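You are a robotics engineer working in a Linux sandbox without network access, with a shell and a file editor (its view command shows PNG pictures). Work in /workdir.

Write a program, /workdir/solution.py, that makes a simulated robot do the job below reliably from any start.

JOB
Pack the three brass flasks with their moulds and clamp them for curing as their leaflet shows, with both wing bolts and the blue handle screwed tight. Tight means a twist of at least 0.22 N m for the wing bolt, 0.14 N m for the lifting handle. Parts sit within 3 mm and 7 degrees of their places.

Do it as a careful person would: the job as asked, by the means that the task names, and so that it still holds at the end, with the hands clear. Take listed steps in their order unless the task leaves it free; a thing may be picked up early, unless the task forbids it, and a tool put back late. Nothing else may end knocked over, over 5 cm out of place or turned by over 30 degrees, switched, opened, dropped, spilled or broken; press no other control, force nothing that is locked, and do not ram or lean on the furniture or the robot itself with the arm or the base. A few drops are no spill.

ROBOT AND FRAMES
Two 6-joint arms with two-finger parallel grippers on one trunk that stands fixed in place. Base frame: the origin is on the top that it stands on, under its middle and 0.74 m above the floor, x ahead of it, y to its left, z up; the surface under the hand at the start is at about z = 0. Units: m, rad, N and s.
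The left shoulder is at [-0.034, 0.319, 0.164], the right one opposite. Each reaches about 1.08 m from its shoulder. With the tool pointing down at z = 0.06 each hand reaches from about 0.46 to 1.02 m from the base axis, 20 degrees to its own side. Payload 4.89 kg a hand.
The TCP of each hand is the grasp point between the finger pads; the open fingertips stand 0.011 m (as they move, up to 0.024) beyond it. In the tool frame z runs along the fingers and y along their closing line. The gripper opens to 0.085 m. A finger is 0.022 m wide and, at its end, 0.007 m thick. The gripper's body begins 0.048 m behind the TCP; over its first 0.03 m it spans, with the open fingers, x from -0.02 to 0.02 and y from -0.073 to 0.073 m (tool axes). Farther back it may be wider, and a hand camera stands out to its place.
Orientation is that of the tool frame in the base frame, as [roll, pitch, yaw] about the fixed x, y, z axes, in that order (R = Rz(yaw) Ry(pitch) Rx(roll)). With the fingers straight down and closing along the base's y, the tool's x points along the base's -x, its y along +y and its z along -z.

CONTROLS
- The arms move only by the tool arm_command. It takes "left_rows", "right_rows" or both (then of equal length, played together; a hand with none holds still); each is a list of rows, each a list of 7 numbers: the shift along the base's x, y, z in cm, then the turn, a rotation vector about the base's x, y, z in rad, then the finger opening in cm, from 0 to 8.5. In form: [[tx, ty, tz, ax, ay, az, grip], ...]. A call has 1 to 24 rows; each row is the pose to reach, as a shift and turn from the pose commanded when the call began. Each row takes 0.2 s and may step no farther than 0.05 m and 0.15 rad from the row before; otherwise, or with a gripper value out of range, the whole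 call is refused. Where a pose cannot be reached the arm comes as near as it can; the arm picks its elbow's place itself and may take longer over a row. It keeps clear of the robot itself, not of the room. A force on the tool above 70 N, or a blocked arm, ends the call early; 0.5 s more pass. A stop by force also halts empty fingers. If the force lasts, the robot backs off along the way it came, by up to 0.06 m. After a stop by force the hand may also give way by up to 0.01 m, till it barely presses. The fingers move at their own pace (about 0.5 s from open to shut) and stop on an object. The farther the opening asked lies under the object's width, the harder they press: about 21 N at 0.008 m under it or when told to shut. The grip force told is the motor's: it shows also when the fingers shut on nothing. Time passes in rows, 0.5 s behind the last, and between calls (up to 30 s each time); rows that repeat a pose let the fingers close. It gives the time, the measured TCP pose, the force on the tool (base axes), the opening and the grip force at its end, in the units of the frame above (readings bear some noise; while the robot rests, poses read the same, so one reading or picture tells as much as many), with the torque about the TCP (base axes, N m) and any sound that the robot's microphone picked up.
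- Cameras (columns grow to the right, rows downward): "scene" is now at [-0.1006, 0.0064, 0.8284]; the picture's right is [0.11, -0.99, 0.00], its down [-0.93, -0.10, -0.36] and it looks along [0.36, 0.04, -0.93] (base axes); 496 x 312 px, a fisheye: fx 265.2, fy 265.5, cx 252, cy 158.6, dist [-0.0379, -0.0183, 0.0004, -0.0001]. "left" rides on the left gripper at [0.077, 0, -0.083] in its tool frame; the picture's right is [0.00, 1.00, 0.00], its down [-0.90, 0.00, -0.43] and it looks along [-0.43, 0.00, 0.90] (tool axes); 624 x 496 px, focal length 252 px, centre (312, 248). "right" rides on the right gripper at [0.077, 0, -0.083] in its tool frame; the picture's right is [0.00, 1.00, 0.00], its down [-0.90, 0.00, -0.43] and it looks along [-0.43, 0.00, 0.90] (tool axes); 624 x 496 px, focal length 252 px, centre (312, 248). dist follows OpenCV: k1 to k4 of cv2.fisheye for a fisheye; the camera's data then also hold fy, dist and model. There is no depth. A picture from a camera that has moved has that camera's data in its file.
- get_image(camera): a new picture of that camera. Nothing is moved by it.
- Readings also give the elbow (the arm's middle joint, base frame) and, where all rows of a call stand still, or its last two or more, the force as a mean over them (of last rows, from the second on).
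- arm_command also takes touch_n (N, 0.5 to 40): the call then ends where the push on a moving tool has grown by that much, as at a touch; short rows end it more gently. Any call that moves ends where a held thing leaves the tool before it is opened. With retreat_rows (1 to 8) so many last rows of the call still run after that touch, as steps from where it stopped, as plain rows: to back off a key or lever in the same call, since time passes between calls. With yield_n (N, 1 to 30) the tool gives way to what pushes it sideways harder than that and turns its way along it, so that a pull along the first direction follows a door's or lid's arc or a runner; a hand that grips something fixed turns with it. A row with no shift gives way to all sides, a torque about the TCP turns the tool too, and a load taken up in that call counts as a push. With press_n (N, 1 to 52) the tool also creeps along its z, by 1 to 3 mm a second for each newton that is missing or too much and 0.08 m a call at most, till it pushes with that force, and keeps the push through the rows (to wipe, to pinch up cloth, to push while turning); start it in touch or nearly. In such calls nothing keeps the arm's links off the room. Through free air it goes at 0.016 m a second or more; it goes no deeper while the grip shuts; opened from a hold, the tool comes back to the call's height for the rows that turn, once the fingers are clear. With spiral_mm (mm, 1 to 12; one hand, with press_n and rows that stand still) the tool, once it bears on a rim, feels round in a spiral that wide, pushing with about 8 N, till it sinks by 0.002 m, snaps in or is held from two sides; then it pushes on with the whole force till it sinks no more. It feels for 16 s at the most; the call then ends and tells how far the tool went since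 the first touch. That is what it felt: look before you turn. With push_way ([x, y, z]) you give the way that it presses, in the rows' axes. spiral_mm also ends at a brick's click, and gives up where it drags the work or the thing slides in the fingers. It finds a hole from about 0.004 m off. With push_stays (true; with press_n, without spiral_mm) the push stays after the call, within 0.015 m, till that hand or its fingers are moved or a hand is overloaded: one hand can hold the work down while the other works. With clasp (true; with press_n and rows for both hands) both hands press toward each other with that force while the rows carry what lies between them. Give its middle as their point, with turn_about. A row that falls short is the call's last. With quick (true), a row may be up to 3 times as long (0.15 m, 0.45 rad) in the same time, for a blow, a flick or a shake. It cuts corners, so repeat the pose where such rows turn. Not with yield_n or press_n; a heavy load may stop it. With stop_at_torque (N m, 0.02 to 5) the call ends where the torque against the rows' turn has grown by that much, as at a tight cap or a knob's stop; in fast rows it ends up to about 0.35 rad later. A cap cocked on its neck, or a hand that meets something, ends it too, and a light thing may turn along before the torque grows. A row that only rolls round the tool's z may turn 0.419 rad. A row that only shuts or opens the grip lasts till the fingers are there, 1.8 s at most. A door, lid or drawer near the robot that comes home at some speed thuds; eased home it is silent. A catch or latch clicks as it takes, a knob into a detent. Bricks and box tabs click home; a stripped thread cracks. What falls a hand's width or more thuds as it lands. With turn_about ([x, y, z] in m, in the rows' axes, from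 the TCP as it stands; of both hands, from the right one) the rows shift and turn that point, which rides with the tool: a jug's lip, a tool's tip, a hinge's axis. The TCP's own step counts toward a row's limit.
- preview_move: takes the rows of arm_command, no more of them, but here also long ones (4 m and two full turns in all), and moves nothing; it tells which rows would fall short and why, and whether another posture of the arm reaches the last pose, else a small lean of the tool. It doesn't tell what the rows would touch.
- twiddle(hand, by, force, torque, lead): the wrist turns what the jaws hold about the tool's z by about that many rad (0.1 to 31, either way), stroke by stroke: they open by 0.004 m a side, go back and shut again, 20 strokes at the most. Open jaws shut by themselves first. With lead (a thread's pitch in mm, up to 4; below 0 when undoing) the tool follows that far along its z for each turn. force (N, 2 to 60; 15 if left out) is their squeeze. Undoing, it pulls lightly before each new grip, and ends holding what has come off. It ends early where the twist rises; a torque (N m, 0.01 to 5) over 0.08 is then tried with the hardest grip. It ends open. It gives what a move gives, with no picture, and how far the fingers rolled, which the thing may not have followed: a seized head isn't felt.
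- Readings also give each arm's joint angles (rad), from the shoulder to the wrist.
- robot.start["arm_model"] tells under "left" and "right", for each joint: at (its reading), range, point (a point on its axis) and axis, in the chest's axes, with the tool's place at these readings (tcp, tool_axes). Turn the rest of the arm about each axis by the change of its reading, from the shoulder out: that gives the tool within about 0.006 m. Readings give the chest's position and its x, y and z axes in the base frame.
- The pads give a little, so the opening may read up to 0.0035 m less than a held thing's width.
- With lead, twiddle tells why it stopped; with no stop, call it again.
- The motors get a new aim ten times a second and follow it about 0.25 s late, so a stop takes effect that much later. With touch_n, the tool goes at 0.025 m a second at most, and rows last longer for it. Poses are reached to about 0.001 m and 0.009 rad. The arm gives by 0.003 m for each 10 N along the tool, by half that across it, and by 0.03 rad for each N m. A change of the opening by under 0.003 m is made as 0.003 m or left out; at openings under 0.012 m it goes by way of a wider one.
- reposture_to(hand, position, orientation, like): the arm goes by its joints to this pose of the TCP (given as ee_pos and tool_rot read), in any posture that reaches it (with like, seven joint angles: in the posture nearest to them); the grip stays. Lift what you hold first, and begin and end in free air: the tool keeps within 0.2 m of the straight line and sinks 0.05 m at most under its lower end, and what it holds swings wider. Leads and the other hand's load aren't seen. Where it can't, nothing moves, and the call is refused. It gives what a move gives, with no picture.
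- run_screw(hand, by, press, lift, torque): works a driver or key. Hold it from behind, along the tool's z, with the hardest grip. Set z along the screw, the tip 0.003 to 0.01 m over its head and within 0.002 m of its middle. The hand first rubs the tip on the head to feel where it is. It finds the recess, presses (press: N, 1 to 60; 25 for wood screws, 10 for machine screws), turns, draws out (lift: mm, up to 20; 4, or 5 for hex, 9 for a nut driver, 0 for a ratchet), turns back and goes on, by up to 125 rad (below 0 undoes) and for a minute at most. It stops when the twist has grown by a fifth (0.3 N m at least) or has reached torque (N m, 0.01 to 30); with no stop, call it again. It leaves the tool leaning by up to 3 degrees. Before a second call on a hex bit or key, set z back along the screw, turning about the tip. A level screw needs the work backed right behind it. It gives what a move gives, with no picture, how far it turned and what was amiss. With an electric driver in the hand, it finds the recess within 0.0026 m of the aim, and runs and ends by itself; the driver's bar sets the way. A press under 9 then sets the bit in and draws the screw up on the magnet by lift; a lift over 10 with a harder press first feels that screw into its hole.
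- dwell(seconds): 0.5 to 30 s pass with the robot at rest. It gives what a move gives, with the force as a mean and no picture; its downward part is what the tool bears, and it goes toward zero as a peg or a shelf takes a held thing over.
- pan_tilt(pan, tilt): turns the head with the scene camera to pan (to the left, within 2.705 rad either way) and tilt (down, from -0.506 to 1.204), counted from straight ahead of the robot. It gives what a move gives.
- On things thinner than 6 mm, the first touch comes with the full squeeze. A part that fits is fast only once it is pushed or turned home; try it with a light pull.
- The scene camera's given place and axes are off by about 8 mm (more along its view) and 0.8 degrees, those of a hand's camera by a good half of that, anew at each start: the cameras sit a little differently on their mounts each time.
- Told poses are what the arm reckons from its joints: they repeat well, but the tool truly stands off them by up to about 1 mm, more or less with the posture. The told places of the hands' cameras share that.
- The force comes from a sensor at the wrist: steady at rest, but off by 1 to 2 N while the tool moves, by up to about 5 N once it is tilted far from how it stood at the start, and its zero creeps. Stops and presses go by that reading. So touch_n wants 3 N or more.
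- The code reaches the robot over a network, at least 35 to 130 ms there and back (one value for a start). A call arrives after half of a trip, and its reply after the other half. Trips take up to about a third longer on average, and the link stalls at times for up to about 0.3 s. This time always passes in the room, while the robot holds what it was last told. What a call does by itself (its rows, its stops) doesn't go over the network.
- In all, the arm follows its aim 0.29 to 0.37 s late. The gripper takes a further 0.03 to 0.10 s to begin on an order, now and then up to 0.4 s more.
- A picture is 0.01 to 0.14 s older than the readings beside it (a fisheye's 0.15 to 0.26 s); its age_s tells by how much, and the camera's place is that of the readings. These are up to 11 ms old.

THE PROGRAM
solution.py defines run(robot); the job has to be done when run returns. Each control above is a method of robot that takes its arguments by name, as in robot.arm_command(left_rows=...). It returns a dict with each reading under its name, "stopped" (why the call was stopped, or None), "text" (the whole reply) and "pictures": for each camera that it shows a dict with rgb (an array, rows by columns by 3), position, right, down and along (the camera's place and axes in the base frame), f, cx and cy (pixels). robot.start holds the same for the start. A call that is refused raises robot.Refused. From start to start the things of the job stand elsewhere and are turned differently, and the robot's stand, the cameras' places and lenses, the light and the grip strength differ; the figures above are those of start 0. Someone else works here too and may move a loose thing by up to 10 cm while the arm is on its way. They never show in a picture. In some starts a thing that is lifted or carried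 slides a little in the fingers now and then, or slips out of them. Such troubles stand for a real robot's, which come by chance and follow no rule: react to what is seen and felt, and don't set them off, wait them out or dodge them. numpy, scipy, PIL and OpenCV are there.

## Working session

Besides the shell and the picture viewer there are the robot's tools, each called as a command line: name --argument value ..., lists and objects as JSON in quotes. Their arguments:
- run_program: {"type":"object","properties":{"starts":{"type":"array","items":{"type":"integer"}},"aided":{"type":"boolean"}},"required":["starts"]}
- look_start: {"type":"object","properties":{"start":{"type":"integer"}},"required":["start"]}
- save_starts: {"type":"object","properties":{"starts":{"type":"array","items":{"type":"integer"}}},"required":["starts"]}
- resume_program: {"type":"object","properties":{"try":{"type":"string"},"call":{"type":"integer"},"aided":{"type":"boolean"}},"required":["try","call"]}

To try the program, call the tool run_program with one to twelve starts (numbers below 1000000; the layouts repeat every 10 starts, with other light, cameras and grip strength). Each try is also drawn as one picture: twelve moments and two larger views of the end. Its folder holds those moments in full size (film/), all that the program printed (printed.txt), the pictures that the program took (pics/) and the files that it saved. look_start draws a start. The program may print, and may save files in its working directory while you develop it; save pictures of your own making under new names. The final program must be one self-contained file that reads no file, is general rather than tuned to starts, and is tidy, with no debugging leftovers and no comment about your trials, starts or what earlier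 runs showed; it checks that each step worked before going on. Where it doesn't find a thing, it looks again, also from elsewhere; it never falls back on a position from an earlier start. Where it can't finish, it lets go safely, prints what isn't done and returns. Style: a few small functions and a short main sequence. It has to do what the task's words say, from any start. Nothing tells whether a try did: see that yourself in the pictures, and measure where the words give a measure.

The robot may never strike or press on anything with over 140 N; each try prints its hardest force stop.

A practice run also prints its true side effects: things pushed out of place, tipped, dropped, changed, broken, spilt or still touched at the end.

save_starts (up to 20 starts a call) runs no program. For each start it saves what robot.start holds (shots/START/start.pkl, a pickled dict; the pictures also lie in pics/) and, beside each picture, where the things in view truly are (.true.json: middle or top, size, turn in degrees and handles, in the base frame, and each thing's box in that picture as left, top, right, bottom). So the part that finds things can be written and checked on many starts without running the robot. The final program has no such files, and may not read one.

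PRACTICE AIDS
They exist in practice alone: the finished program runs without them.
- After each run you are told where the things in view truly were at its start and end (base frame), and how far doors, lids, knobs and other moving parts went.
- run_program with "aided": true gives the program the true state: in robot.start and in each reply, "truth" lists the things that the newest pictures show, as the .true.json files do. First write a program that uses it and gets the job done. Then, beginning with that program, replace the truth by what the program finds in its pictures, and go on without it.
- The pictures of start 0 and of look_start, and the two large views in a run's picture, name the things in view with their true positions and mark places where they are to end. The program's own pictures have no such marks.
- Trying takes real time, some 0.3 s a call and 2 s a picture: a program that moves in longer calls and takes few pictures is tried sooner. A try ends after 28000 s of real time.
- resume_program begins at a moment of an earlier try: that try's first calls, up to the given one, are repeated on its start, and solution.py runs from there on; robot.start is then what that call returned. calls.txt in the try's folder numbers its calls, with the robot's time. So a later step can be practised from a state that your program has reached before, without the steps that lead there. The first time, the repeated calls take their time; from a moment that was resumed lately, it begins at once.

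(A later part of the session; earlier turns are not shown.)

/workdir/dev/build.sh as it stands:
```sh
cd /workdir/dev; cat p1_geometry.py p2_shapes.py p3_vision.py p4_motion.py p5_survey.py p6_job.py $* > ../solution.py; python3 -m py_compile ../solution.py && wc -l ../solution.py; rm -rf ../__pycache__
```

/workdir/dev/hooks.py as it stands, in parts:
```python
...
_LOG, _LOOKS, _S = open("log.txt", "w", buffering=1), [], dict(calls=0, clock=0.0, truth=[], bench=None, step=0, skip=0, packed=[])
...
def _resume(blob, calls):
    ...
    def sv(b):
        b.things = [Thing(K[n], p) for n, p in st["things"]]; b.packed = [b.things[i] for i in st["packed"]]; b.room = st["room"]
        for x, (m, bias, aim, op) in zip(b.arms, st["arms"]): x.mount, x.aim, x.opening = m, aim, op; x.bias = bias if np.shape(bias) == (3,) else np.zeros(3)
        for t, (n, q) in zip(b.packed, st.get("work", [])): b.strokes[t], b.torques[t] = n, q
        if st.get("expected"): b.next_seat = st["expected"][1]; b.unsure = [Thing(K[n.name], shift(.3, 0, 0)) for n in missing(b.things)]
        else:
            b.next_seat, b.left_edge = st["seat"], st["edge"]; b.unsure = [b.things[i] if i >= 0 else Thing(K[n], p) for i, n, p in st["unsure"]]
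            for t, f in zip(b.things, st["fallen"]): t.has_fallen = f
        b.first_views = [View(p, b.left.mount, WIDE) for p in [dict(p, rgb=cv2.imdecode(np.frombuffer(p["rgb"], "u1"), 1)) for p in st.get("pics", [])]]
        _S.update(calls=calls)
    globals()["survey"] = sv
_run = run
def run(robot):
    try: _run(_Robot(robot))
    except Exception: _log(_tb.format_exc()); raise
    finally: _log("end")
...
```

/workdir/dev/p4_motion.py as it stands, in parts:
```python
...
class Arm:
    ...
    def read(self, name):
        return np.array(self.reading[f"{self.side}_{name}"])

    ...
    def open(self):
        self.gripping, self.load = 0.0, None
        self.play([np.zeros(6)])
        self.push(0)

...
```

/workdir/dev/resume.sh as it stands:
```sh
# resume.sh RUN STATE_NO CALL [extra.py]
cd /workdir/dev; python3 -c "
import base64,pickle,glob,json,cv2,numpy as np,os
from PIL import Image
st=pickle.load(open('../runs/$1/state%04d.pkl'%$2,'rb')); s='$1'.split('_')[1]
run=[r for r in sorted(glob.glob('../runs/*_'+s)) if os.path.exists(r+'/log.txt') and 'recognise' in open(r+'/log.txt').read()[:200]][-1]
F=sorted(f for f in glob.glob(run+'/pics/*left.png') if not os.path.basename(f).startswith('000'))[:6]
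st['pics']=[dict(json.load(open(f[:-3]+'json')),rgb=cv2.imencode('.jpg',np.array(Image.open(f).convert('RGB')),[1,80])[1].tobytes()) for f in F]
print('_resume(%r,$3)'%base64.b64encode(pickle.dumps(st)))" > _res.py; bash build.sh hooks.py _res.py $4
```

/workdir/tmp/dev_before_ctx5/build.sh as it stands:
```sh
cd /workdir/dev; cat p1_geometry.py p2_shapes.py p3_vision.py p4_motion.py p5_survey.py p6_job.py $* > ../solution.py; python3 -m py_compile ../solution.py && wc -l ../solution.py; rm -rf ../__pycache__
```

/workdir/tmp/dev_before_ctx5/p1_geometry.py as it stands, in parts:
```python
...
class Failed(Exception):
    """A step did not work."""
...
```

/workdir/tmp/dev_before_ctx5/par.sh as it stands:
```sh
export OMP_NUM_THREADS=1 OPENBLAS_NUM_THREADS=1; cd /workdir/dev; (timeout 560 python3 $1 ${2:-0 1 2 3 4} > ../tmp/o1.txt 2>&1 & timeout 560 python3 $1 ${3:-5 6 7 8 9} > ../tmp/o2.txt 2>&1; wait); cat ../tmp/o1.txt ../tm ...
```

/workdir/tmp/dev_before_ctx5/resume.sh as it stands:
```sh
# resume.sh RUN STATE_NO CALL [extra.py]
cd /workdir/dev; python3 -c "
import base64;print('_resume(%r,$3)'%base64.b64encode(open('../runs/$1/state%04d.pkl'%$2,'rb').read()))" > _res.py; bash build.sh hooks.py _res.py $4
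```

```bash
cd /workdir/dev; cat p3_vision.py
```

```text
# ---------------------------------------------------------------- seeing

CAMERA = shift(0.0768, 0, -0.0831) @ turn("y", -0.4443) @ turn("z", np.pi / 2)

# How far a pose is trusted before a fit: shifts and turns along the thing's own axes.
UPRIGHT = np.array([0.005, 0.005, 1e-5, 1e-4, 1e-4, 0.1])
LEANING = np.array([0.004, 0.004, 2e-4, 0.02, 0.02, 0.1])
AS_GRIPPED = np.array([0.004, 5e-4, 1e-5, 0.005, 1e-4, 0.005])
SLID = np.array([5e-5, 5e-4, 0.004, 0.005, 1e-4, 0.005])
SWUNG = np.array([0.004, 5e-4, 1e-5, 0.005, 0.1, 0.005])
SLIPPED = np.array([0.004, 5e-4, 0.004, 0.005, 0.1, 0.005])
TUMBLED = np.array([0.006, 0.006, 0.006, 0.2, 0.2, 0.2])
MOUNT = np.array([0.008, 0.008, 0.008, 0.015, 0.015, 0.015, 0.001])


def gleam(colours, width):
    """Brings out what is narrow and brighter than its surroundings, as a steel rod is."""
    disc = cv2.getStructuringElement(cv2.MORPH_ELLIPSE, (width, width))
    return cv2.morphologyEx(cv2.GaussianBlur(colours[..., 0].copy(), (0, 0), 0.8), cv2.MORPH_TOPHAT, disc)


class View:
    """A picture of a hand camera. `mount` is its arm's correction: six for the camera, one for the table's height."""

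    def __init__(self, picture, mount, opening):
        self.focus, self.centre, self.mount = picture["f"], np.array([picture["cx"], picture["cy"]]), mount
        self.told = shift(*picture["position"])
        self.told[:3, :3] = Rotation.from_matrix(np.c_[picture["right"], picture["down"], picture["along"]]).as_matrix()
        self.clear = np.zeros(picture["rgb"].shape[:2], "u1")
        self.clear[4:-4, 4:-4] = 1
        spheres = hand_spheres(opening)
        for point, radius in zip(apply(inv(CAMERA @ twist(mount)), spheres[:, :3]), spheres[:, 3]):
            if point[2] > radius + 0.005:
                pixel = np.int32(self.centre + self.focus * point[:2] / point[2])
                cv2.circle(self.clear, pixel.tolist(), int(self.focus * radius / point[2]) + 2, 0, -1)
        rgb = np.log(cv2.GaussianBlur(picture["rgb"].astype("f4"), (0, 0), 0.6) + 12)
        red, green, blue = cv2.split(rgb - np.median(rgb[::4, ::4][self.clear[::4, ::4] > 0], axis=0))
        self.colours = np.dstack([(red + green + blue) / 3, (red - blue) * 1.2, (red + blue - 2 * green) * 0.6])
        self.highlights = {RED: np.maximum(np.exp(red) - 1.1 * np.exp(green), 0), STEEL: gleam(self.colours, 13)}

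    def highlight(self, colour):
        """A picture in which what has a colour is bright."""
        if colour not in self.highlights:
            self.highlights[colour] = 0.4 * self.colours @ unit(np.multiply(colour, [1e-4, 1, 1])).astype("f4")
        return self.highlights[colour]

    @property
    def pose(self):
        return shift(z=self.mount[6]) @ self.told @ twist(self.mount)

    @property
    def tool(self):
        return shift(z=self.mount[6]) @ self.told @ inv(CAMERA)

    def pixels(self, points):
        local = apply(inv(self.pose), points)
        return (self.centre + self.focus * local[..., :2] / np.maximum(local[..., 2:], 1e-3)).astype("f4")

    def shows(self, points):
        return cv2.remap(self.clear, np.atleast_2d(self.pixels(points))[None], None, cv2.INTER_NEAREST)[0] > 0


def hidden(solids, points, eye, skin):
    """Which points have a solid, thinned by skin, between them and the eye."""
    near = solids[..., :3] @ points.T + solids[..., 3:] + skin
    far = (solids[..., :3] @ eye + solids[..., 3] + skin)[..., None]
    crossing = near / np.where(near == far, 1e-12, near - far)
    enter = np.where(near > 0, np.where(far > 0, 2, crossing), 0).max(1)
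    leave = np.where(far > 0, np.where(near > 0, -1, crossing), 1).min(1)
    return (enter < leave).any(0)


def facing(edges, rays):
    """Which edges show along the rays to the eye, if nothing hides them."""
    one, other = ((rays * edges[:, k:k + 3]).sum(1) > 1e-6 for k in (6, 9))
    return np.where(edges[:, 12] > 0, one ^ other, one | other)


def visible_edges(view, thing, scene):
    """The indices of the thing's edge points that the view should show."""
    edges, eye = thing.kind.edges, view.pose[:3, 3]
    own_eye = apply(inv(thing.pose), eye)
    points = thing.points
    index = np.flatnonzero(facing(edges, own_eye - edges[:, :3]) & view.shows(points))
    index = index[~hidden(thing.kind.solids, edges[index, :3], own_eye, 3e-4)]
    ray = unit(eye - points.mean(0))
    for other in scene:
        if other is not thing and len(index) and norm(np.cross(other.place - points.mean(0), ray)) < 0.2:
            index = index[~hidden(other.solids, points[index], eye, 2e-4)]
    return index


def match_edges(view, thing, points, tangents, reach):
    """Looks across each edge for a step in colour; gives the normals, the steps' offsets and their strengths."""
    pixels, kind = view.pixels(points), thing.kind
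    along = unit(view.pixels(points + tangents * MM) - pixels)
    across = along[:, ::-1] * [1, -1]
    steps = np.arange(-reach - 1, reach + 1.01, 0.5)
    grid = pixels[:, None, None] + steps[:, None, None] * across[:, None, None] \
        + np.array([[-1.5], [0], [1.5]]) * along[:, None, None]
    image = view.highlight(kind.colour) if kind.by_outline else view.colours
    samples = cv2.remap(image, grid.reshape(len(points), -1, 2).astype("f4"), None, cv2.INTER_CUBIC,
                        borderMode=cv2.BORDER_REPLICATE).reshape(*grid.shape[:3], -1).mean(2)
    rises, inward = samples[:, 2:] - samples[:, :-2], np.sign(((view.pixels(thing.middle) - pixels) * across).sum(1))
    slope = np.maximum(rises[..., 0] * inward[:, None], 0) if kind.by_outline else norm(rises, axis=2)
    before, here, after, steps = slope[:, :-2], slope[:, 1:-1], slope[:, 2:], steps[2:-2]
    peaks = here * ((here >= before) & (here > after))
    best = np.arange(len(points)), np.argmax(np.sqrt(peaks) * np.exp(-0.8 * (steps / reach) ** 2), axis=1)
    between = (before - after)[best] / np.minimum((before - 2 * here + after)[best], -1e-6)
    return across, steps[best[1]] + 0.25 * np.clip(between, -1, 1), peaks[best]


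def matches(view, thing, index, reach):
    """Offsets (px) and strengths of the picture's edges, and how they change with the thing's pose and the mount."""
    own, camera = thing.kind.edges[index], view.pose
    points = apply(thing.pose, own[:, :3])
    across, offsets, strengths = match_edges(view, thing, points, own[:, 3:6] @ thing.pose[:3, :3].T, reach)
    local = apply(inv(camera), points)
    in_camera = np.c_[across, -(across * local[:, :2]).sum(1) / local[:, 2]] * view.focus / local[:, 2:]
    in_base = in_camera @ camera[:3, :3].T
    in_thing = in_base @ thing.pose[:3, :3]
    return offsets, strengths, np.c_[in_thing, np.cross(own[:, :3] - thing.kind.points.mean(0), in_thing),
                                     -in_camera, -np.cross(local, in_camera), -in_base[:, 2]]


def fit(views, things, trust, scene=(), reaches=(7, 7, 5, 4, 3, 2, 2), mount=None):
    """Moves the things, and the camera's mount if given, till their edges lie on those in the views."""
    starts, count = [thing.pose for thing in things], 6 * len(things)
    stiffness = np.r_[np.tile(trust, len(things)), MOUNT * (1e-6 if mount is None else 1)] ** -2.0
    state = np.r_[np.zeros(count), np.zeros(7) if mount is None else mount]
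    for turn_no, reach in enumerate(reaches):
        if turn_no % 3 == 0:
            seen = [(view, k, visible_edges(view, thing, scene)) for view in views for k, thing in enumerate(things)]
        normal, pull = np.diag(stiffness), -stiffness * state
        for view, k, index in seen:
            if len(index) >= 8:
                offsets, strengths, slopes = matches(view, things[k], index, reach)
                weights = strengths ** 2 / (strengths ** 2 + 0.05 ** 2) / (1 + (offsets / (0.3 * reach)) ** 2)
                columns = np.r_[6 * k:6 * k + 6, count:count + 7]
                normal[np.ix_(columns, columns)] += slopes.T @ (slopes * weights[:, None])
                pull[columns] += slopes.T @ (weights * offsets)
        state += np.linalg.solve(normal, pull)
        for thing, start, step in zip(things, starts, state[:count].reshape(-1, 6)):
            middle = thing.kind.points.mean(0)
            thing.pose = start @ shift(*middle) @ twist(step) @ shift(*-middle)
        if mount is not None:
            mount[:] = state[count:]


def support(views, thing, scene=()):
    """The share of the thing's edges that the views bear out, 0 to 1; near views count most."""
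    found = total = 0.0
    for view in views:
        index = visible_edges(view, thing, scene)
        if len(index) >= 8:
            offsets, strengths, slopes = matches(view, thing, index, 2)
            weights = (slopes[:, :3] ** 2).sum(1)
            found += weights @ (np.minimum(strengths / 0.06, 1) * np.exp(-offsets ** 2))
            total += weights.sum()
    return found / max(total, 1e-9)


# ---------------------------------------------------------------- finding

CELL = 0.002
TABLE = np.stack(np.meshgrid(np.arange(0.0, 0.68, CELL), np.arange(-0.82, 0.32, CELL), indexing="ij"), axis=-1)


def mosaic(views, height):
    """The views seen from above at a height and blended: colours, and edges as doubled-angle vectors."""
    points = np.dstack([TABLE, np.full(TABLE.shape[:2], height)])
    total, weights = 0.0, 1e-3
    for view in views:
        pixels, rays = view.pixels(points), view.pose[:3, 3] - points
        colours = cv2.remap(view.colours, pixels, None, cv2.INTER_LINEAR)
        dx, dy = (cv2.Sobel(colours, cv2.CV_32F, *order, scale=0.125) for order in ((0, 1), (1, 0)))
        edges = np.dstack([(dx ** 2 - dy ** 2).sum(2), (2 * dx * dy).sum(2)])
        edges /= (dx ** 2 + dy ** 2).sum(2, keepdims=True) + 0.03 ** 2
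        weight = cv2.remap(view.clear, pixels, None, cv2.INTER_NEAREST) * (rays[..., 2] / (rays ** 2).sum(2)) ** 6
        total, weights = total + np.dstack([colours, edges]) * weight[..., None], weights + weight
    blend = (total / weights[..., None]).astype("f4")
    return blend[..., :3], cv2.GaussianBlur(blend[..., 3:], (0, 0), 0.9)


def correlate(image, points, values):
    """For each cell, the mean of image x values at the points around it."""
    cells = np.round(points / CELL).astype(int)
    half = np.abs(cells).max()
    kernel = np.zeros((2 * half + 1, 2 * half + 1), "f4")
    np.add.at(kernel, tuple((cells + half).T), values / len(points))
    return cv2.filter2D(image, -1, kernel, borderType=cv2.BORDER_CONSTANT)


def proposals(views, kind, rest, count):
    """The likeliest poses of a kind that lies as `rest` does, each with how well its colour agrees."""
    edges = kind.edges[facing(kind.edges, rest[2, :3]) & ~hidden(kind.solids, kind.points, 9 * rest[2, :3], 3e-4)]
    points, tangents = apply(rest, edges[:, :3]), edges[:, 3:6] @ rest[:3, :3].T
    radii = norm(points[:, :2], axis=1)
    height = points[radii.argmax(), 2]
    level = np.abs(points[:, 2] - height) < 0.008
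    points, angles = points[level, :2], 2 * np.arctan2(tangents[level, 1], tangents[level, 0])
    colours, steps = mosaic(views, height)
    spread = np.r_[0.4, [0.12 + 0.22 * norm(kind.colour[1:])] * 2]
    alike = np.exp(-0.5 * (((colours - kind.colour) / spread) ** 2).sum(2)).astype("f4")
    if kind is silhouette(BOLT):
        alike *= np.minimum(gleam(colours, 7) / 0.12, 1)
    step = np.pi if kind.is_round and rest[2, 2] > 0.9 else min(0.008 / radii.max(), 0.3)
    scores, tints, yaws = [], [], np.arange(0, np.pi, step / 2 if kind is silhouette(BOLT) else step)
    for yaw in yaws:
        turned = points @ turn("z", yaw)[:2, :2].T
        tint = correlate(alike, turned * 0.92, 1.0)
        if not kind.is_round:
            middle = correlate(alike, turned * 0.3, 1.0)
            tint *= 1 - middle if kind.hollow else np.sqrt(np.abs(middle))
        outline = correlate(steps[..., 0].copy(), turned, -np.cos(angles + 2 * yaw)) \
            + correlate(steps[..., 1].copy(), turned, -np.sin(angles + 2 * yaw))
        scores.append(outline * tint)
        tints.append(tint)
    scores = np.array(scores)
    best = scores.max(0)
    peaks = np.argwhere((best == cv2.dilate(best, np.ones((15, 15)))) & (best > 0.02))
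    found = []
    for i, j in sorted(peaks, key=lambda cell: -best[tuple(cell)])[:count]:
        k = scores[:, i, j].argmax()
        found.append((Thing(kind, shift(*TABLE[i, j]) @ turn("z", yaws[k] - np.pi) @ rest), tints[k][i, j]))
    return found


IN_RACK = {HANDLE: shift(z=0.027), BOLT: shift(z=0.004)}


def identify(views, kinds):
    """Finds things of the listed kinds; each place goes to the kind that fits it best."""
    rated = []
    for kind in dict.fromkeys(kinds):
        for thing, tint in proposals(views, kind, IN_RACK.get(kind, np.eye(4)), 7 if kind.colour[1] > 0.7 else 4):
            fit(views, [thing], UPRIGHT, reaches=(5, 5, 4, 3, 2))
            rated.append((support(views, thing) * min(1.0, tint / 0.45), thing))
    found, wanted = [], list(kinds)
    for score, thing in sorted(rated, key=lambda pair: -pair[0]):
        if score > 0.33 and thing.kind in wanted and all(norm((thing.place - other.place)[:2]) > 0.025 for other in found):
            found.append(thing)
            wanted.remove(thing.kind)
    return found


def standing(kind):
    """The trust in the pose of a part that stands upright; a bolt may lean in its hole."""
    return LEANING if kind is BOLT else UPRIGHT


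def best_fit(views, kind, poses, trust, scene):
    """The thing that the views bear out best, fitted from each of the poses, and its support."""
    things = [Thing(kind, pose) for pose in poses]
    for thing in things:
        fit(views, [thing], trust, scene)
    return max(((thing, support(views, thing, scene)) for thing in things), key=lambda pair: pair[1])


def resting(kind, attitude):
    """The pose in which a part lies on the table in some attitude, with its middle over the origin."""
    return shift(*-apply(attitude, kind.middle)[:2], -apply(attitude, kind.points)[:, 2].min()) @ attitude


def rating(views, thing, scene):
    """The thing's support, less the share of it that would lie under the table or on other things' edges."""
    points = thing.points[::2]
    is_taken = cdist(points, np.vstack([other.points for other in scene])).min(1) < 0.002
    return support(views, thing, scene) - np.mean(is_taken | (points[:, 2] < -0.001))


def guesses(views, shape, poses, scene, earlier):
    """Where a silhouette may be, best first: at one of the poses, or lying anyhow where earlier views showed no such thing."""
    things, levels = [Thing(shape, pose) for pose in poses], (0, 0.017, 0.034, poses[-1][2, 3])
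    for attitude, z in itertools.product((np.eye(4), turn("y", np.pi / 2), turn("x", np.pi / 2)), levels):
        things += [thing for thing, _ in proposals(views, shape, shift(z=z) @ resting(shape, attitude), 8)]
    scores = {}
    for k, thing in enumerate(things):
        fit(views, [thing], TUMBLED, reaches=(9, 7, 5, 4, 3, 2))
        scores[thing] = rating(views, thing, scene) - (0.1 if k < len(poses) else support(earlier, thing))
    return sorted(things, key=scores.get, reverse=True)


KICKS = np.random.default_rng(0).normal(size=(60, 6))


def refined(views, thing, scene, kicks, reaches):
    """Fits a thing, and again after each of some kicks to the best pose so far; gives the best and its rating."""
    half, best = np.ptp(thing.kind.body, axis=(0, 1)) / 2, -np.inf
    scale = np.r_[0.003 + 0.12 * half, 0.012 / np.hypot(half[[1, 0, 0]], half[[2, 2, 1]])]
    for kick in [np.zeros(6), *kicks * scale]:
        trial = Thing(thing.kind, thing.nudged(twist(kick)))
        fit(views, [trial], TUMBLED, scene, reaches)
        if (score := rating(views, trial, scene)) > best:
            thing, best = trial, score
    return thing, best


def doubt(views, thing):
    """How much speaks against a part's top being where the pose has it, for parts whose edges do not tell."""
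    if thing.kind not in MOULDS:
        return float(thing.kind in (UPPER, SPRING) and thing.pose[2, 2] < 0)
    teeth, colour = apply(thing.pose, np.linspace((-0.006, 0, 0.022), (0.006, 0, 0.022), 5)), thing.kind.colour
    tints = [cv2.remap(view.highlight(colour), view.pixels(teeth)[None], None, cv2.INTER_LINEAR).mean() for view in views
             if unit(view.pose[:3, 3] - thing.place) @ thing.pose[:3, 2] > 0.2 and view.shows(teeth).all()]
    return np.median(tints) / (0.4 * norm(colour[1:])) - 0.55 if tints else 0.0


def examine(views, kind, guess, scene):
    """Finds how a part lies from near views: first its silhouette, then which way up it is. Gives it and its rating."""
    body, _ = refined(views, guess, scene, KICKS, (12, 8, 5, 3, 2, 2))
    heads = [(z * MM, spin * DEG) for z in range(-42, 43, 6) for spin in range(0, 180, 30)] if kind is BOLT else [(0, 0)]
    sides = []
    for flip in (np.eye(4), turn("x", np.pi)):
        starts = [Thing(kind, body.nudged(flip @ shift(z=z) @ turn("z", spin))) for z, spin in heads]
        start, _ = max((refined(views, start, scene, KICKS[:0], (3, 3, 2)) for start in starts), key=lambda pair: pair[1])
        sides.append(refined(views, start, scene, 0.2 * KICKS[:12], (4, 3, 2, 2)))
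    return max(sides, key=lambda pair: pair[1] - doubt(views, pair[0]))


def settled(views, seen, heights, scene):
    """A part as it was seen to lie, but upright on the table, in the rack or at one of some heights if that fits as well."""
    kind, least = seen.kind, support(views, seen, scene) - 0.06
    for z in [IN_RACK[kind][2, 3], *heights, seen.place[2]] if kind in IN_RACK else [0, *heights]:
        upright = shift(*seen.middle[:2], z) @ turn("z", heading(seen.pose))
        thing, score = best_fit(views, kind, [upright], standing(kind), scene)
        if score > least and seen.pose[2, 2] > 0.98 and abs(z - seen.place[2]) < 0.006:
            return thing
    return Thing(kind, seen.pose, has_fallen=True)


def rack_round(views, handle):
    """The grey rack shows poorly from afar, so it is sought round the blue handle that stands in its middle."""
    poses = [shift(*handle.place[:2]) @ turn("z", -yaw) for yaw in np.arange(0, np.pi, 10 * DEG)]
    return best_fit(views, RACK, poses, UPRIGHT * [0.3, 0.3, 1, 1, 1, 1], [handle])


def steps_across(brightness, frame, gaps, along):
    """How the table's brightness changes along a frame's x, on a grid in that frame."""
    x, y = np.meshgrid(gaps, along, indexing="ij")
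    cells = ((apply(frame, np.dstack([x, y, 0 * x]))[..., :2] - TABLE[0, 0]) / CELL).astype("f4")
    band = cv2.remap(brightness, cells[..., ::-1], None, cv2.INTER_LINEAR, borderMode=cv2.BORDER_REPLICATE)
    return band[2:] - band[:-2]


def boundary(brightness, middle, yaws, least):
    """The nearest long straight edge on the table beyond `least`, as a frame on it with x pointing outward."""
    gaps, along = np.arange(least, least + 0.25, CELL), np.arange(-0.14, 0.14, 0.005)
    frames = [shift(*middle) @ turn("z", yaw) for yaw in yaws]
    steps = [np.abs(np.median(steps_across(brightness, frame, gaps, along), axis=1)) for frame in frames]
    strongest = np.max(steps, axis=0)
    peaks = np.flatnonzero((strongest > 0.5 * strongest.max()) & (strongest >= np.roll(strongest, -1)))
    return frames[np.argmax(steps, axis=0)[peaks[0]]] @ shift(x=gaps[peaks[0] + 1])


def right_end(brightness, frame, length):
    """The y in its frame at which an edge of some length begins that has something bright behind it."""
    along = np.arange(-length, length, CELL)
    steps = np.clip(steps_across(brightness, frame, (-0.006, 0, 0.006), along)[0], 0, 0.15)
    return along[np.convolve(steps, np.ones(round(length / CELL)), "valid").argmax()]
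```

```bash
cd /workdir/dev; bash build.sh; cat lib.py | head -20; bash par.sh t11.py | cut -c1-60; ls ../runs/031_start14 | head -50; grep -n "==\|FAILED" ../runs/031_start22/log.txt | head -40
```

```text
1701 ../solution.py
import sys,pickle,json,time,os
sys.path.insert(0,'/workdir')
from dev.tools import gain,grid
for _f in os.environ.get('PARTS','p1_geometry p2_shapes p3_vision').split(): exec(compile(open(f'/workdir/dev/{_f}.py').read(),_f,'exec'))
np.set_printoptions(precision=4,suppress=True,linewidth=200)
def things_of(r): return r['truth']['things'] if isinstance(r['truth'],dict) else r['truth']
def true_things(s):
    seen={}
    for c in ['scene','right','left']:
        for t in json.load(open(f'/workdir/shots/{s}/pics/000_{c}.true.json'))['things']: seen[(t['name'],tuple(t['centre']))]=t
    for _,r in pickle.load(open(f'/workdir/runs/006_start{s}/log.pkl','rb')):
        for t in things_of(r): seen[(t['name'],tuple(t['centre']))]=t
    return list(seen.values())
def load_views(s,mount,tags=('survey',)):
    return [View(r['pictures']['left'],mount,.085) for t,r in pickle.load(open(f'/workdir/runs/006_start{s}/log.pkl','rb')) if t in tags]
def draw(view,things,scene=(),k=2):
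    im=np.clip(np.exp(np.dstack([view.colours[...,0]+view.colours[...,1]/2.4+view.colours[...,2]/3.6,view.colours[...,0]-view.colours[...,2]/1.8,view.colours[...,0]-view.colours[...,1]/2.4+view.colours[...,2]/3.6]))*135-12,0,255).astype('u1')
    im=cv2.resize(im,None,fx=k,fy=k,interpolation=cv2.INTER_CUBIC)
    for t in things:
        ix=visible_edges(view,t,scene)
0 ok t 458 cpu 28 rv4 low yel upp-32x-12 lid+16x-12(12) low 
1 ok t 422 cpu 23 rv4 low yel-8 upp lid+8 low blu upp lid+8 
2 ok t 419 cpu 25 rv4 low+8^ yel upp lid-32 low blu upp lid+
Looking again: the lid had to be slid out of a cramped place
3 ok t 438 cpu 42 rv4 low yel-8 upp lid+8 low blu upp lid lo
4 ok t 426 cpu 24 rv4 low yel upp+16 lid+16 low blu upp lid+
5 ok t 421 cpu 25 rv4 low yel upp lid+16 low blu upp lid low
Looking again: the upper half had to be slid out of a crampe
6 ok t 558 cpu 76 rv6 low yel upp-24 lidR low blu upp lidR-2
Looking again: the lid had to be slid out of a cramped place
7 ok t 433 cpu 48 rv4 low-24 yel upp+8 lid low blu upp lid l
8 ok t 437 cpu 27 rv7 low+16 yel upp lid+24x-12s(5) low blu 
9 ok t 430 cpu 25 rv4 low+32x12 yel upp lid-40x-12(4) low bl
calls.txt
film
film.png
log.txt
looks.pkl
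pics
printed.txt
solution.py
state0043.pkl
state0061.pkl
state0067.pkl
state0087.pkl
state0093.pkl
state0113.pkl
state0126.pkl
state0141.pkl
state0154.pkl
state0167.pkl
state0181.pkl
state0194.pkl
state0210.pkl
state0225.pkl
state0239.pkl
state0253.pkl
state0266.pkl
state0281.pkl
state0295.pkl
state0315.pkl
state0358.pkl
state0391.pkl
state0405.pkl
state0420.pkl
state0491.pkl
state0514.pkl
state0538.pkl
state0545.pkl
state0610.pkl
state0677.pkl
state0744.pkl
state0808.pkl
state0873.pkl
state0939.pkl
4:  40   90.4 == lower half
13:  56  121.6 == yellow mould
22:  69  142.2 == upper half
31:  83  161.6 == lid
40:  96  182.3 == lower half
49: 109  201.2 == blue mould
58: 122  221.6 == upper half
67: 135  240.9 == lid
76: 151  267.4 == lower half
85: 166  288.4 == pink mould
94: 181  309.5 == upper half
103: 194  328.6 == lid
112: 207  348.4 == pressure plate
121: 222  370.6 == spring
125: 229  380.8 take  spring  FAILED the spring is not between the fingers
126: 229  380.8 insert  spring  FAILED the spring is not between the fingers
127: 229  380.8 == recover
131: 250  412.3 == spring
141: 264  453.3 == spring
142: 267  457.5 refit    0.5 FAILED the spring is not where it should be
143: 267  457.5 take  spring  FAILED the spring is not where it should be
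144: 267  457.5 insert  spring  FAILED the spring is not where it should be
145: 267  457.5 == recover
149: 287  487.4 == spring
150: 289  493.1 refit    0.5 FAILED the spring is not where it should be
151: 289  493.1 take  spring  FAILED the spring is not where it should be
152: 289  493.1 insert  spring  FAILED the spring is not where it should be
153: 289  493.1 == recover
157: 310  524.1 == spring
158: 312  529.9 refit    0.5 FAILED the spring is not where it should be
159: 312  529.9 take  spring  FAILED the spring is not where it should be
160: 312  529.9 insert  spring  FAILED the spring is not where it should be
161: 312  529.9 == recover
166: 341  578.8 == spring
167: 343  585.6 refit    0.5 FAILED the spring is not where it should be
168: 343  585.6 take  spring  FAILED the spring is not where it should be
169: 343  585.6 insert  spring  FAILED the spring is not where it should be
170: 343  585.6 == recover
174: 363  615.8 == spring
175: 365  621.6 refit    0.5 FAILED the spring is not where it should be
```

```bash
cd /workdir/dev; sed -n 226,232p ../runs/031_start22/calls.txt | cut -c1-150; bash resume.sh 031_start22 229 229
```

```text
226 376.6 s arm_command
227 378.1 s arm_command
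228 379.2 s arm_command
229 380.8 s arm_command
230 381.9 s arm_command
231 382.8 s arm_command
232 385.9 s arm_command
1812 ../solution.py
```

```bash
cd /workdir/dev; python3 - <<'E'
s=open('hooks.py').read()
s=s.replace('''        _S.update(calls=calls)
''','''        _S.update(calls=calls)
        if b.unsure:
            pc = pack_and_clamp
            def once(b): globals()["pack_and_clamp"] = pc; raise Failed("resumed")
            globals()["pack_and_clamp"] = once
''')
open('hooks.py','w').write(s)
E
bash resume.sh 031_start22 229 229
```

```text
1816 ../solution.py
```

resume_program --try "031_start22" --call 229 --aided true

```text
start 22: the program ran to its end; ended at 1053 s after 437 calls; force stops 0; side effects: none; picture: runs/033_start22/film.png
truly, at the start (base frame, m): flask clamp base middle [0.254, -0.151, 0.031], turned -108.0 degrees; lower flask half middle [0.24, 0.003, 0.015], turned -110.0 degrees; bridge mould middle [0.344, 0.12, 0.013], turned -96.0 degrees; upper flask half middle [0.251, -0.294, 0.009], turned -88.0 degrees; flask lid middle [0.141, -0.298, 0.006], turned -113.0 degrees; lower flask half middle [0.343, 0.007, 0.015], turned -92.0 degrees; bridge mould middle [0.408, 0.122, 0.013], turned -74.0 degrees; upper flask half middle [0.331, -0.321, 0.009], turned -102.0 degrees; flask lid middle [0.227, -0.454, 0.006], turned -119.0 degrees; lower flask half middle [0.408, -0.005, 0.015], turned -89.0 degrees; bridge mould middle [0.147, 0.037, 0.013], turned -100.0 degrees; upper flask half middle [0.477, -0.086, 0.009], turned -91.0 degrees; flask lid middle [0.472, -0.234, 0.006], turned -92.0 degrees; pressure plate middle [0.41, -0.198, 0.01], turned -89.0 degrees; clamp spring middle [0.413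, -0.088, 0.013], turned -83.0 degrees; clamp spring middle [0.483, 0.072, 0.013], turned -71.0 degrees
truly, at the end (base frame, m): flask clamp base middle [0.254, -0.151, 0.031], turned -108.0 degrees; lower flask half middle [0.256, -0.151, 0.112], turned -107.0 degrees; upper flask half middle [0.255, -0.151, 0.039], turned -108.0 degrees; flask lid middle [0.256, -0.151, 0.094], turned -107.0 degrees; lower flask half middle [0.255, -0.151, 0.026], turned -108.0 degrees; upper flask half middle [0.256, -0.151, 0.125], turned -107.0 degrees; flask lid middle [0.255, -0.151, 0.051], turned -108.0 degrees; lower flask half middle [0.255, -0.151, 0.069], turned -108.0 degrees; upper flask half middle [0.255, -0.151, 0.082], turned -108.0 degrees; flask lid middle [0.256, -0.151, 0.137], turned -108.0 degrees; pressure plate middle [0.254, -0.151, 0.151], turned -108.0 degrees; clamp spring middle [0.235, -0.208, 0.168], turned -43.0 degrees; clamp spring middle [0.273, -0.094, 0.168], turned -62.0 degrees; wing bolt middle [0.273, -0.094, 0.128], turned -79.0 degrees; wing bolt middle [0.236, -0.208, 0.128], turned -91.0 degrees; lifting handle middle [0.254, -0.151, 0.177], turned -81.0 degrees
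Looking again: resumed.
Done.
```

```bash
cd /workdir; head -50 runs/033_start22/log.txt | cut -c1-220
```

```text
 229    0.0 == recover
 250  413.1 refit 0.3 pressure plate+0 s 0.68 moved [ 0.1 -1.2  0.6] err [ 1.9  0.1 -0.8] yaw 0.1 tilt 0
 259  440.3 examine spring spring 4 views 0.75 at [404.5 -65.6  10.4] tilt 90 err [ 2.1 -0.8  0.4] yaw -5.3 tilt 90
 259  440.3 find_again spring from [300.   0.   0.] to [410.1 -78.3  10.4] tilt 90 fallen True err [ 2.1 -0.8  0.4] yaw -5.3 tilt 90
 259  440.3 recover [('handl', [463.0, -402.0, 27.0], 0), ('sprin', [410.0, -78.0, 10.0], 90)]
 259  440.3 == spring
 264  457.8 refit 0.4 spring+0 s 0.85 moved [-1.4 -1.5  0.7] err [ 0.7 -2.3  0.4] yaw -4.6 tilt 90
 268  464.8 take spring right cost 15.5 tilt 30 aside 0 w 0.0192 g 20.5
 271  470.9 sight_spring spring s 0.52/0.46 slid [ 0.2 -0.2  0.  -0.   0. ] err [-0.5  0.7 -1.4] yaw 22.9 tilt 0
 271  470.9 refit 0.3 pressure plate+0 s 0.69 moved [-1.5  1.5 -0.1] err [ 0.4  1.6 -0.8] yaw 0.0 tilt 0
 275  479.6    ! right stopped in row 2 (right hand): it sank and bears again, or is held from two sides; the commanded pose is now the measured one ['the right tool went since the first touch: [-0.0016, -0.0008, -0.0052
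 275  479.6 set_down right True miss [-1.2 -1.1 -1.6 -0.1 -1.1 -0.1] F [ 0.3 -1.2 -0.3]
 278  482.1 refit 0.3 pressure plate+0 s 0.72 moved [-0.3  0.6 -0.3] err [ 0.1  2.2 -0.8] yaw 0.7 tilt 0
 278  482.1 refit 0.4 spring+0 s 0.80 moved [-0.9 -0.9 -0.4] err [-0.   0.3 -0.3] yaw 22.6 tilt 0
 278  482.1 insert spring on seat [-0.3 -1.6 89.9] on base [-18.8 -56.7 -91.1]
 278  482.1 == spring
 282  492.8 refit 0.5 spring+0 s 0.92 moved [-0.5  0.1  1.3] err [ 0.4  1.  -0.5] yaw -15.1 tilt 0
 286  499.4 take spring left cost 1.0 tilt 8 aside 0 w 0.0208 g 30.7
 289  503.6 sight_spring spring s 0.59/0.68 slid [-0.9 -0.2 -0.   0.   0. ] err [ 1.   0.7 -0.6] yaw 43.7 tilt 1
 289  503.6 refit 0.3 pressure plate+1 s 0.87 moved [ 1.  -0.9 -0.2] err [ 1.1  1.3 -0.8] yaw 0.5 tilt 0
 291  507.6 set_down left True miss [ 0.1 -0.3 -0.2  0.1 -0.1 -0.2] F [0.4 0.1 0.1]
 294  510.2 refit 0.3 pressure plate+1 s 0.84 moved [ 0.3  0.2 -0.1] err [ 1.4  1.4 -0.8] yaw 0.4 tilt 0
 294  510.2 refit 0.4 spring+0 s 0.83 moved [ 0.4 -0.7  0.2] err [ 0.6 -0.2 -0.3] yaw 44.7 tilt 0
 294  510.2 insert spring on seat [   0.    -0.9 -179.7] on base [18.9 57.7 -1. ]
 294  510.2 == handle
 298  518.6 refit 0.5 handle+0 s 0.94 moved [-0.8  0.8  0.4] 
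 302  525.0 take handle left cost 8.3 tilt 8 aside 0 w 0.0335 g 22.4
 305  529.6 sight_load handle s 0.81/0.81 slid [-0.8  0.2  0.  -0.1 -0. ] (free [-0.6 -0.1 -0.3]) 
 305  529.6 refit 0.3 pressure plate+2 s 0.69 moved [-0.1 -0.8  0.2] err [ 1.3  0.7 -0.8] yaw 0.6 tilt 0
 307  534.1 set_down left True miss [ 0.5 -0.7  0.8 -0.2 -0.4  0.1] F [-0.9  0.2  0.7]
 310  536.7 refit 0.3 pressure plate+2 s 0.67 moved [ 0.4  0.4 -0.2] err [ 1.7  0.  -0.8] yaw 0.4 tilt 0
 310  536.7 refit 0.4 handle+0 s 0.77 moved [-0.1 -0.3  1.9] 
 310  536.7 insert handle on seat [-0.5 -0.7 32.1] on base [   0.5    0.3 -149.2]
 310  536.7 == tighten
 312  539.5 find_screw handle s 0.80 moved [  0.2   0.3 -92.9] 
 321  552.5 stroke left handle 3.14 0.22 1 idle 1/0 3 at [ 256.6 -150.2  217.1] F [-2.1  2.1  8.5] w 34.0 g 21
 328  562.9 stroke left handle 3.14 0.22 1 idle 1/1 4 at [ 256.4 -150.4  216. ] F [-1.   1.3  6. ] w 34.0 g 20
 335  573.7 stroke left handle 3.14 0.22 1 idle 0/-1 1 at [ 256.3 -150.5  215.5] F [-1.   1.4  6.9] w 34.0 g 20
 342  584.2 stroke left handle 3.14 0.22 1 idle 0/2 3 at [ 256.9 -150.   215.4] F [-0.4  1.6  9.1] w 34.0 g 21
 349  594.7 stroke left handle 3.14 0.22 1 idle 1/1 3 at [ 257.  -149.9  214.2] F [0.5 0.9 5.4] w 34.0 g 21
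 356  604.9 stroke left handle 3.14 0.22 1 idle 2/3 5 at [ 256.6 -150.2  213.6] F [1.6 1.1 7.7] w 34.0 g 20
 363  615.3 stroke left handle 3.14 0.22 1 idle -1/1 4 at [ 256.5 -149.5  213.4] F [-0.7  1.6  8.6] w 34.0 g 21
 379  632.4 stroke left handle 3.14 0.22 0 idle 1/2 5 4 5 5 5 3 5 5 23 24 at [ 256.7 -150.   209.4] F [-1.4  1.7 13.3] w 33.5 g 20
 382  634.8 tighten handle 0.22 base 254,-151 26:1,0/0 39:1,0/0 51:1,-1/0 69:1,0/0 82:1,0/0 94:2,0/0 112:2,-1/0 125:1,-1/0 137:2,0/0 151:2,1/-1
 382  634.8 == square up
 390  650.2 refit 0.3 base+0 s 0.67 moved [-0.3  0.4 -1.1] err [1.5 0.5 0.2] yaw 0.5 tilt 0
 390  650.2 refit 0.3 pressure plate+3 s 0.54 moved [ 0.5  0.1 -1.3] err [ 1.2  0.1 -0.8] yaw 0.1 tilt 0
 392  655.0 find_screw handle s 0.82 moved [ 0.3 -0.6 54.9] 
 405  673.9 refit 0.3 base+0 s 0.65 moved [-0.1 -0.  -0. ] err [1.3 0.5 0.2] yaw 0.5 tilt 0
 405  673.9 refit 0.3 pressure plate+3 s 0.58 moved [ 0.6  0.1 -0.4] err [ 1.1  0.6 -0.8] yaw 0.1 tilt 0
```

```bash
cd /workdir/dev; sed -n 115,119p ../runs/031_start29/calls.txt | cut -c1-150; grep -n "==\|FAILED" ../runs/031_start29/log.txt | head -20; bash resume.sh 031_start29 117 117
```

```text
115 208.7 s arm_command
116 210.3 s arm_command
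117 212.0 s arm_command
118 213.1 s arm_command
119 213.9 s arm_command
4:  40   87.8 == lower half
13:  56  119.8 == yellow mould
22:  69  140.2 == upper half
31:  83  160.7 == lid
40:  96  180.9 == lower half
49: 110  201.0 == blue mould
54: 117  212.0 insert  blue mould  FAILED the blue mould is not between the fingers
55: 117  212.0 == recover
59: 138  243.9 == blue mould
60: 140  256.7 refit    0.5 FAILED the blue mould is not where it should be
61: 140  256.7 take  blue mould  FAILED the blue mould is not where it should be
62: 140  256.7 insert  blue mould  FAILED the blue mould is not where it should be
63: 140  256.7 == recover
67: 160  284.2 == blue mould
68: 162  297.4 refit    0.5 FAILED the blue mould is not where it should be
69: 162  297.4 take  blue mould  FAILED the blue mould is not where it should be
70: 162  297.4 insert  blue mould  FAILED the blue mould is not where it should be
71: 162  297.4 == recover
75: 184  327.5 == blue mould
76: 186  341.0 refit    0.5 FAILED the blue mould is not where it should be
1816 ../solution.py
```

resume_program --try "031_start29" --call 117 --aided true

```text
start 29: the program ran to its end; ended at 1124 s after 582 calls; force stops 0; side effects: none; picture: runs/034_start29/film.png
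truly, at the start (base frame, m): flask clamp base middle [0.263, -0.154, 0.031], turned -100.0 degrees; lower flask half middle [0.142, -0.019, 0.015], turned -98.0 degrees; bridge mould middle [0.311, 0.116, 0.013], turned -80.0 degrees; upper flask half middle [0.198, -0.314, 0.009], turned -103.0 degrees; flask lid middle [0.216, -0.447, 0.006], turned -114.0 degrees; lower flask half middle [0.278, 0.0, 0.015], turned -77.0 degrees; bridge mould middle [0.42, 0.116, 0.013], turned -102.0 degrees; upper flask half middle [0.309, -0.311, 0.009], turned -91.0 degrees; flask lid middle [0.313, -0.44, 0.006], turned -99.0 degrees; lower flask half middle [0.383, 0.0, 0.015], turned -78.0 degrees; bridge mould middle [0.184, 0.111, 0.013], turned -57.0 degrees; upper flask half middle [0.471, -0.157, 0.009], turned -96.0 degrees; flask lid middle [0.491, -0.278, 0.006], turned -87.0 degrees; pressure plate middle [0.4, -0.143, 0.01], turned -84.0 degrees; clamp spring middle [0.511, -0.065, 0.013], turned -83.0 degrees; clamp spring middle [0.453, -0.031, 0.013], turned -62.0 degrees
truly, at the end (base frame, m): flask clamp base middle [0.263, -0.154, 0.031], turned -100.0 degrees; lower flask half middle [0.262, -0.155, 0.026], turned -100.0 degrees; upper flask half middle [0.263, -0.155, 0.039], turned -100.0 degrees; flask lid middle [0.263, -0.154, 0.051], turned -100.0 degrees; lower flask half middle [0.263, -0.154, 0.069], turned -100.0 degrees; upper flask half middle [0.263, -0.154, 0.082], turned -100.0 degrees; flask lid middle [0.263, -0.154, 0.137], turned -100.0 degrees; lower flask half middle [0.263, -0.154, 0.112], turned -100.0 degrees; upper flask half middle [0.263, -0.155, 0.125], turned -100.0 degrees; flask lid middle [0.263, -0.154, 0.094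], turned -99.0 degrees; pressure plate middle [0.263, -0.154, 0.151], turned -99.0 degrees; clamp spring middle [0.253, -0.214, 0.168], turned -95.0 degrees; clamp spring middle [0.272, -0.095, 0.168], turned -77.0 degrees; wing bolt middle [0.273, -0.095, 0.128], turned -67.0 degrees; wing bolt middle [0.253, -0.213, 0.128], turned -101.0 degrees; lifting handle middle [0.263, -0.154, 0.177], turned -85.0 degrees
Looking again: resumed.
Looking again: the fallen blue mould had to be laid down anew.
Done.
```

```bash
cd /workdir; head -30 runs/034_start29/log.txt | cut -c1-220; cd dev; sed -n 543,547p ../runs/031_start14/calls.txt | cut -c1-150; grep -n "==\|FAILED" ../runs/031_start14/log.txt | sed -n 18,45p
```

```text
 117    0.0 == recover
 138  244.6 refit 0.3 base+5 s 0.52 moved [-0.1 -0.4 -0.1] err [-0.6  0.3  0.2] yaw 0.4 tilt 0
 147  273.9 examine blue mould blue mould 4 views 0.52 at [475.5  80.2  19.8] tilt 90 err [0.1 1.1 0.8] yaw 0.5 tilt 90
 147  273.9 find_again blue mould from [300.   0.   0.] to [484.9  84.7  19.7] tilt 90 fallen True err [0.1 1.1 0.8] yaw 0.5 tilt 90
 147  273.9 recover [('handl', [406.0, -419.0, 27.0], 0), ('blue ', [485.0, 85.0, 20.0], 90)]
 147  273.9 == blue mould
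 149  286.0 refit 0.4 blue mould+0 s 0.54 moved [ 0.   0.2 -0.1] err [0.2 1.3 0.8] yaw 0.4 tilt 90
 153  292.9 take blue mould left cost 1.3 tilt 2 aside 0 w 0.0588 g 43.4
 158  305.1 lay_down left at [161.6 -38.8   8. ] tilt 30
 158  305.1 insert  blue mould  FAILED the fallen blue mould had to be laid down anew
 158  305.1 == recover
 179  334.7 refit 0.3 base+5 s 0.52 moved [-0.1 -0.4 -0.1] err [-0.5  0.1  0.2] yaw 0.5 tilt 0
 190  369.7 examine blue mould blue mould 4 views 0.78 at [162.7 -33.6  10.8] tilt 0 err [-0.3  0.4  0.5] yaw 0.4 tilt 0
 190  369.7 find_again blue mould from [161.6 -38.8   8. ] to [162.7 -33.6   0. ] tilt 0 fallen False err [-0.3  0.4  0. ] yaw 0.4 tilt 0
 190  369.7 recover [('handl', [406.0, -419.0, 27.0], 0)]
 190  369.7 == blue mould
 192  374.7 refit 0.5 blue mould+0 s 0.72 moved [-0.4  0.1 -0.4] err [-0.7  0.5  0. ] yaw 0.1 tilt 0
 196  381.5 take blue mould left cost 0.5 tilt 1 aside 0 w 0.0384 g 44.3
 198  385.4 sight_load blue mould s 0.69/0.71 slid [-0.  -0.1  0.   0.  -0. ] (free [ 0.5  0.7 -0.5]) err [-0.4 -0.6 -1. ] yaw 0.3 tilt 0
 198  385.4 refit 0.3 base+5 s 0.44 moved [-0.2 -0.7 -1. ] err [-0.8 -0.6  0.2] yaw -0.5 tilt 0
 200  390.1 set_down left True miss [ 0.4  0.6 -0.3  0.1  0.   0.1] F [0.4 0.4 1.1]
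 203  392.6 refit 0.3 base+5 s 0.50 moved [0.4 0.3 1. ] err [-0.4 -0.3  0.2] yaw 0.5 tilt 0
 203  392.6 refit 0.4 blue mould+0 s 0.46 moved [ 0.4  0.2 -0. ] err [-0.1 -0.2  0.1] yaw -0.5 tilt 0
 203  392.6 insert blue mould on seat [  0.   -0.1 179. ] on base [  0.3   0.1 178.9]
 203  392.6 == upper half
 205  395.1 refit 0.5 upper half+0 s 0.72 moved [-0.9  0.8 -0.7] err [ 0.6  0.  -0. ] yaw 0.2 tilt 0
 209  401.9 take upper half left cost 0.1 tilt 1 aside 0 w 0.0479 g 43.7
 211  404.2 sight_load upper half s 0.68/0.73 slid [ 0.3 -0.   0.  -0.1  0. ] (free [-0.2 -0.6  1. ]) err [-0.   0.5 -0.1] yaw 0.5 tilt 0
 211  404.2 refit 0.3 base+6 s 0.48 moved [0.3 0.2 0.1] err [-0.1 -0.1  0.2] yaw 0.7 tilt 0
 213  408.8 set_down left True miss [ 0.1 -0.2  0.  -0.1  0.  -0.2] F [ 0.3  0.6 -1.5]
543 1016.7 s arm_command
544 1018.4 s arm_command
545 1019.5 s arm_command
546 1020.6 s arm_command
547 1021.5 s arm_command
105: 225  405.4 == pink mould
114: 239  426.9 == upper half
123: 253  447.5 == lid
132: 266  467.6 == pressure plate
141: 281  490.1 == spring
148: 295  527.0 refit    0.3 FAILED the pressure plate is not where it should be
149: 295  527.0 insert  spring  FAILED the pressure plate is not where it should be
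150: 295  527.0 == recover
154: 315  557.1 == spring
181: 358  711.3 insert  spring  FAILED the spring does not go into its place
182: 358  711.3 == recover
188: 391  770.0 == spring
197: 405  799.6 == handle
206: 420  823.7 == tighten
217: 491  921.6 == square up
224: 514  959.1 == wing bolt
234: 538 1007.2 == wing bolt
239: 545 1019.5 insert  wing bolt  FAILED the wing bolt is not between the fingers
240: 545 1019.5 == recover
247: 610 1148.3 recover  FAILED the wing bolt is not to be found
248: 610 1148.3 == recover
255: 677 1279.7 recover  FAILED the wing bolt is not to be found
256: 677 1279.7 == recover
263: 744 1413.3 recover  FAILED the wing bolt is not to be found
264: 744 1413.3 == recover
271: 808 1540.7 recover  FAILED the wing bolt is not to be found
272: 808 1540.7 == recover
279: 873 1670.1 recover  FAILED the wing bolt is not to be found
```

```bash
cd /workdir/dev; bash resume.sh 031_start14 545 545
```

```text
1816 ../solution.py
```

resume_program --try "031_start14" --call 545 --aided true

```text
start 14: the program ran to its end; ended at 1975 s after 342 calls; force stops 0; side effects: none; picture: runs/035_start14/film.png
truly, at the start (base frame, m): flask clamp base middle [0.258, -0.157, 0.031], turned -91.0 degrees; lower flask half middle [0.161, -0.101, 0.015], turned -90.0 degrees; bridge mould middle [0.439, 0.028, 0.013], turned -80.0 degrees; upper flask half middle [0.185, -0.312, 0.009], turned -84.0 degrees; flask lid middle [0.261, -0.456, 0.006], turned -97.0 degrees; lower flask half middle [0.253, 0.006, 0.015], turned -88.0 degrees; bridge mould middle [0.409, 0.109, 0.013], turned -89.0 degrees; upper flask half middle [0.334, -0.312, 0.009], turned -91.0 degrees; flask lid middle [0.345, -0.451, 0.006], turned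 -92.0 degrees; lower flask half middle [0.365, 0.004, 0.015], turned -99.0 degrees; bridge mould middle [0.168, 0.08, 0.013], turned -96.0 degrees; upper flask half middle [0.46, -0.119, 0.009], turned -88.0 degrees; flask lid middle [0.483, -0.229, 0.006], turned -90.0 degrees; pressure plate middle [0.384, -0.153, 0.01], turned -96.0 degrees; clamp spring middle [0.446, -0.035, 0.013], turned -92.0 degrees; clamp spring middle [0.462, 0.133, 0.013], turned -78.0 degrees
truly, at the end (base frame, m): flask clamp base middle [0.258, -0.157, 0.031], turned -91.0 degrees; lower flask half middle [0.26, -0.159, 0.112], turned -92.0 degrees; upper flask half middle [0.258, -0.158, 0.039], turned -91.0 degrees; lower flask half middle [0.259, -0.158, 0.026], turned -91.0 degrees; upper flask half middle [0.261, -0.158, 0.125], turned -92.0 degrees; flask lid middle [0.259, -0.158, 0.094], turned -92.0 degrees; lower flask half middle [0.258, -0.158, 0.069], turned -92.0 degrees; upper flask half middle [0.258, -0.158, 0.082], turned -92.0 degrees; flask lid middle [0.26, -0.158, 0.137], turned -91.0 degrees; pressure plate middle [0.259, -0.157, 0.151], turned -91.0 degrees; clamp spring middle [0.258, -0.217, 0.168], turned -98.0 degrees; clamp spring middle [0.259, -0.097, 0.168], turned -79.0 degrees; wing bolt middle [0.259, -0.097, 0.135], turned 1.0 degrees; wing bolt middle [0.412, -0.121, 0.008], turned 82.0 degrees; lifting handle middle [0.259, -0.157, 0.177], turned -49.0 degrees; flask clamp leaflet middle [0.634, -0.056, 0.133], turned -92.0 degrees
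Looking again: resumed.
Looking again: the fallen wing bolt had to be laid down anew.
Looking again: the fallen wing bolt had to be laid down anew.
Looking again: the right camera cannot be brought to look.
Looking again: the wing bolt is not where it should be.
Looking again: the right camera cannot be brought to look.
Looking again: the right camera cannot be brought to look.
Looking again: the right camera cannot be brought to look.
Stopped: too many mishaps in one step. Not in place: wing bolt. In place but not tight: wing bolt.
```

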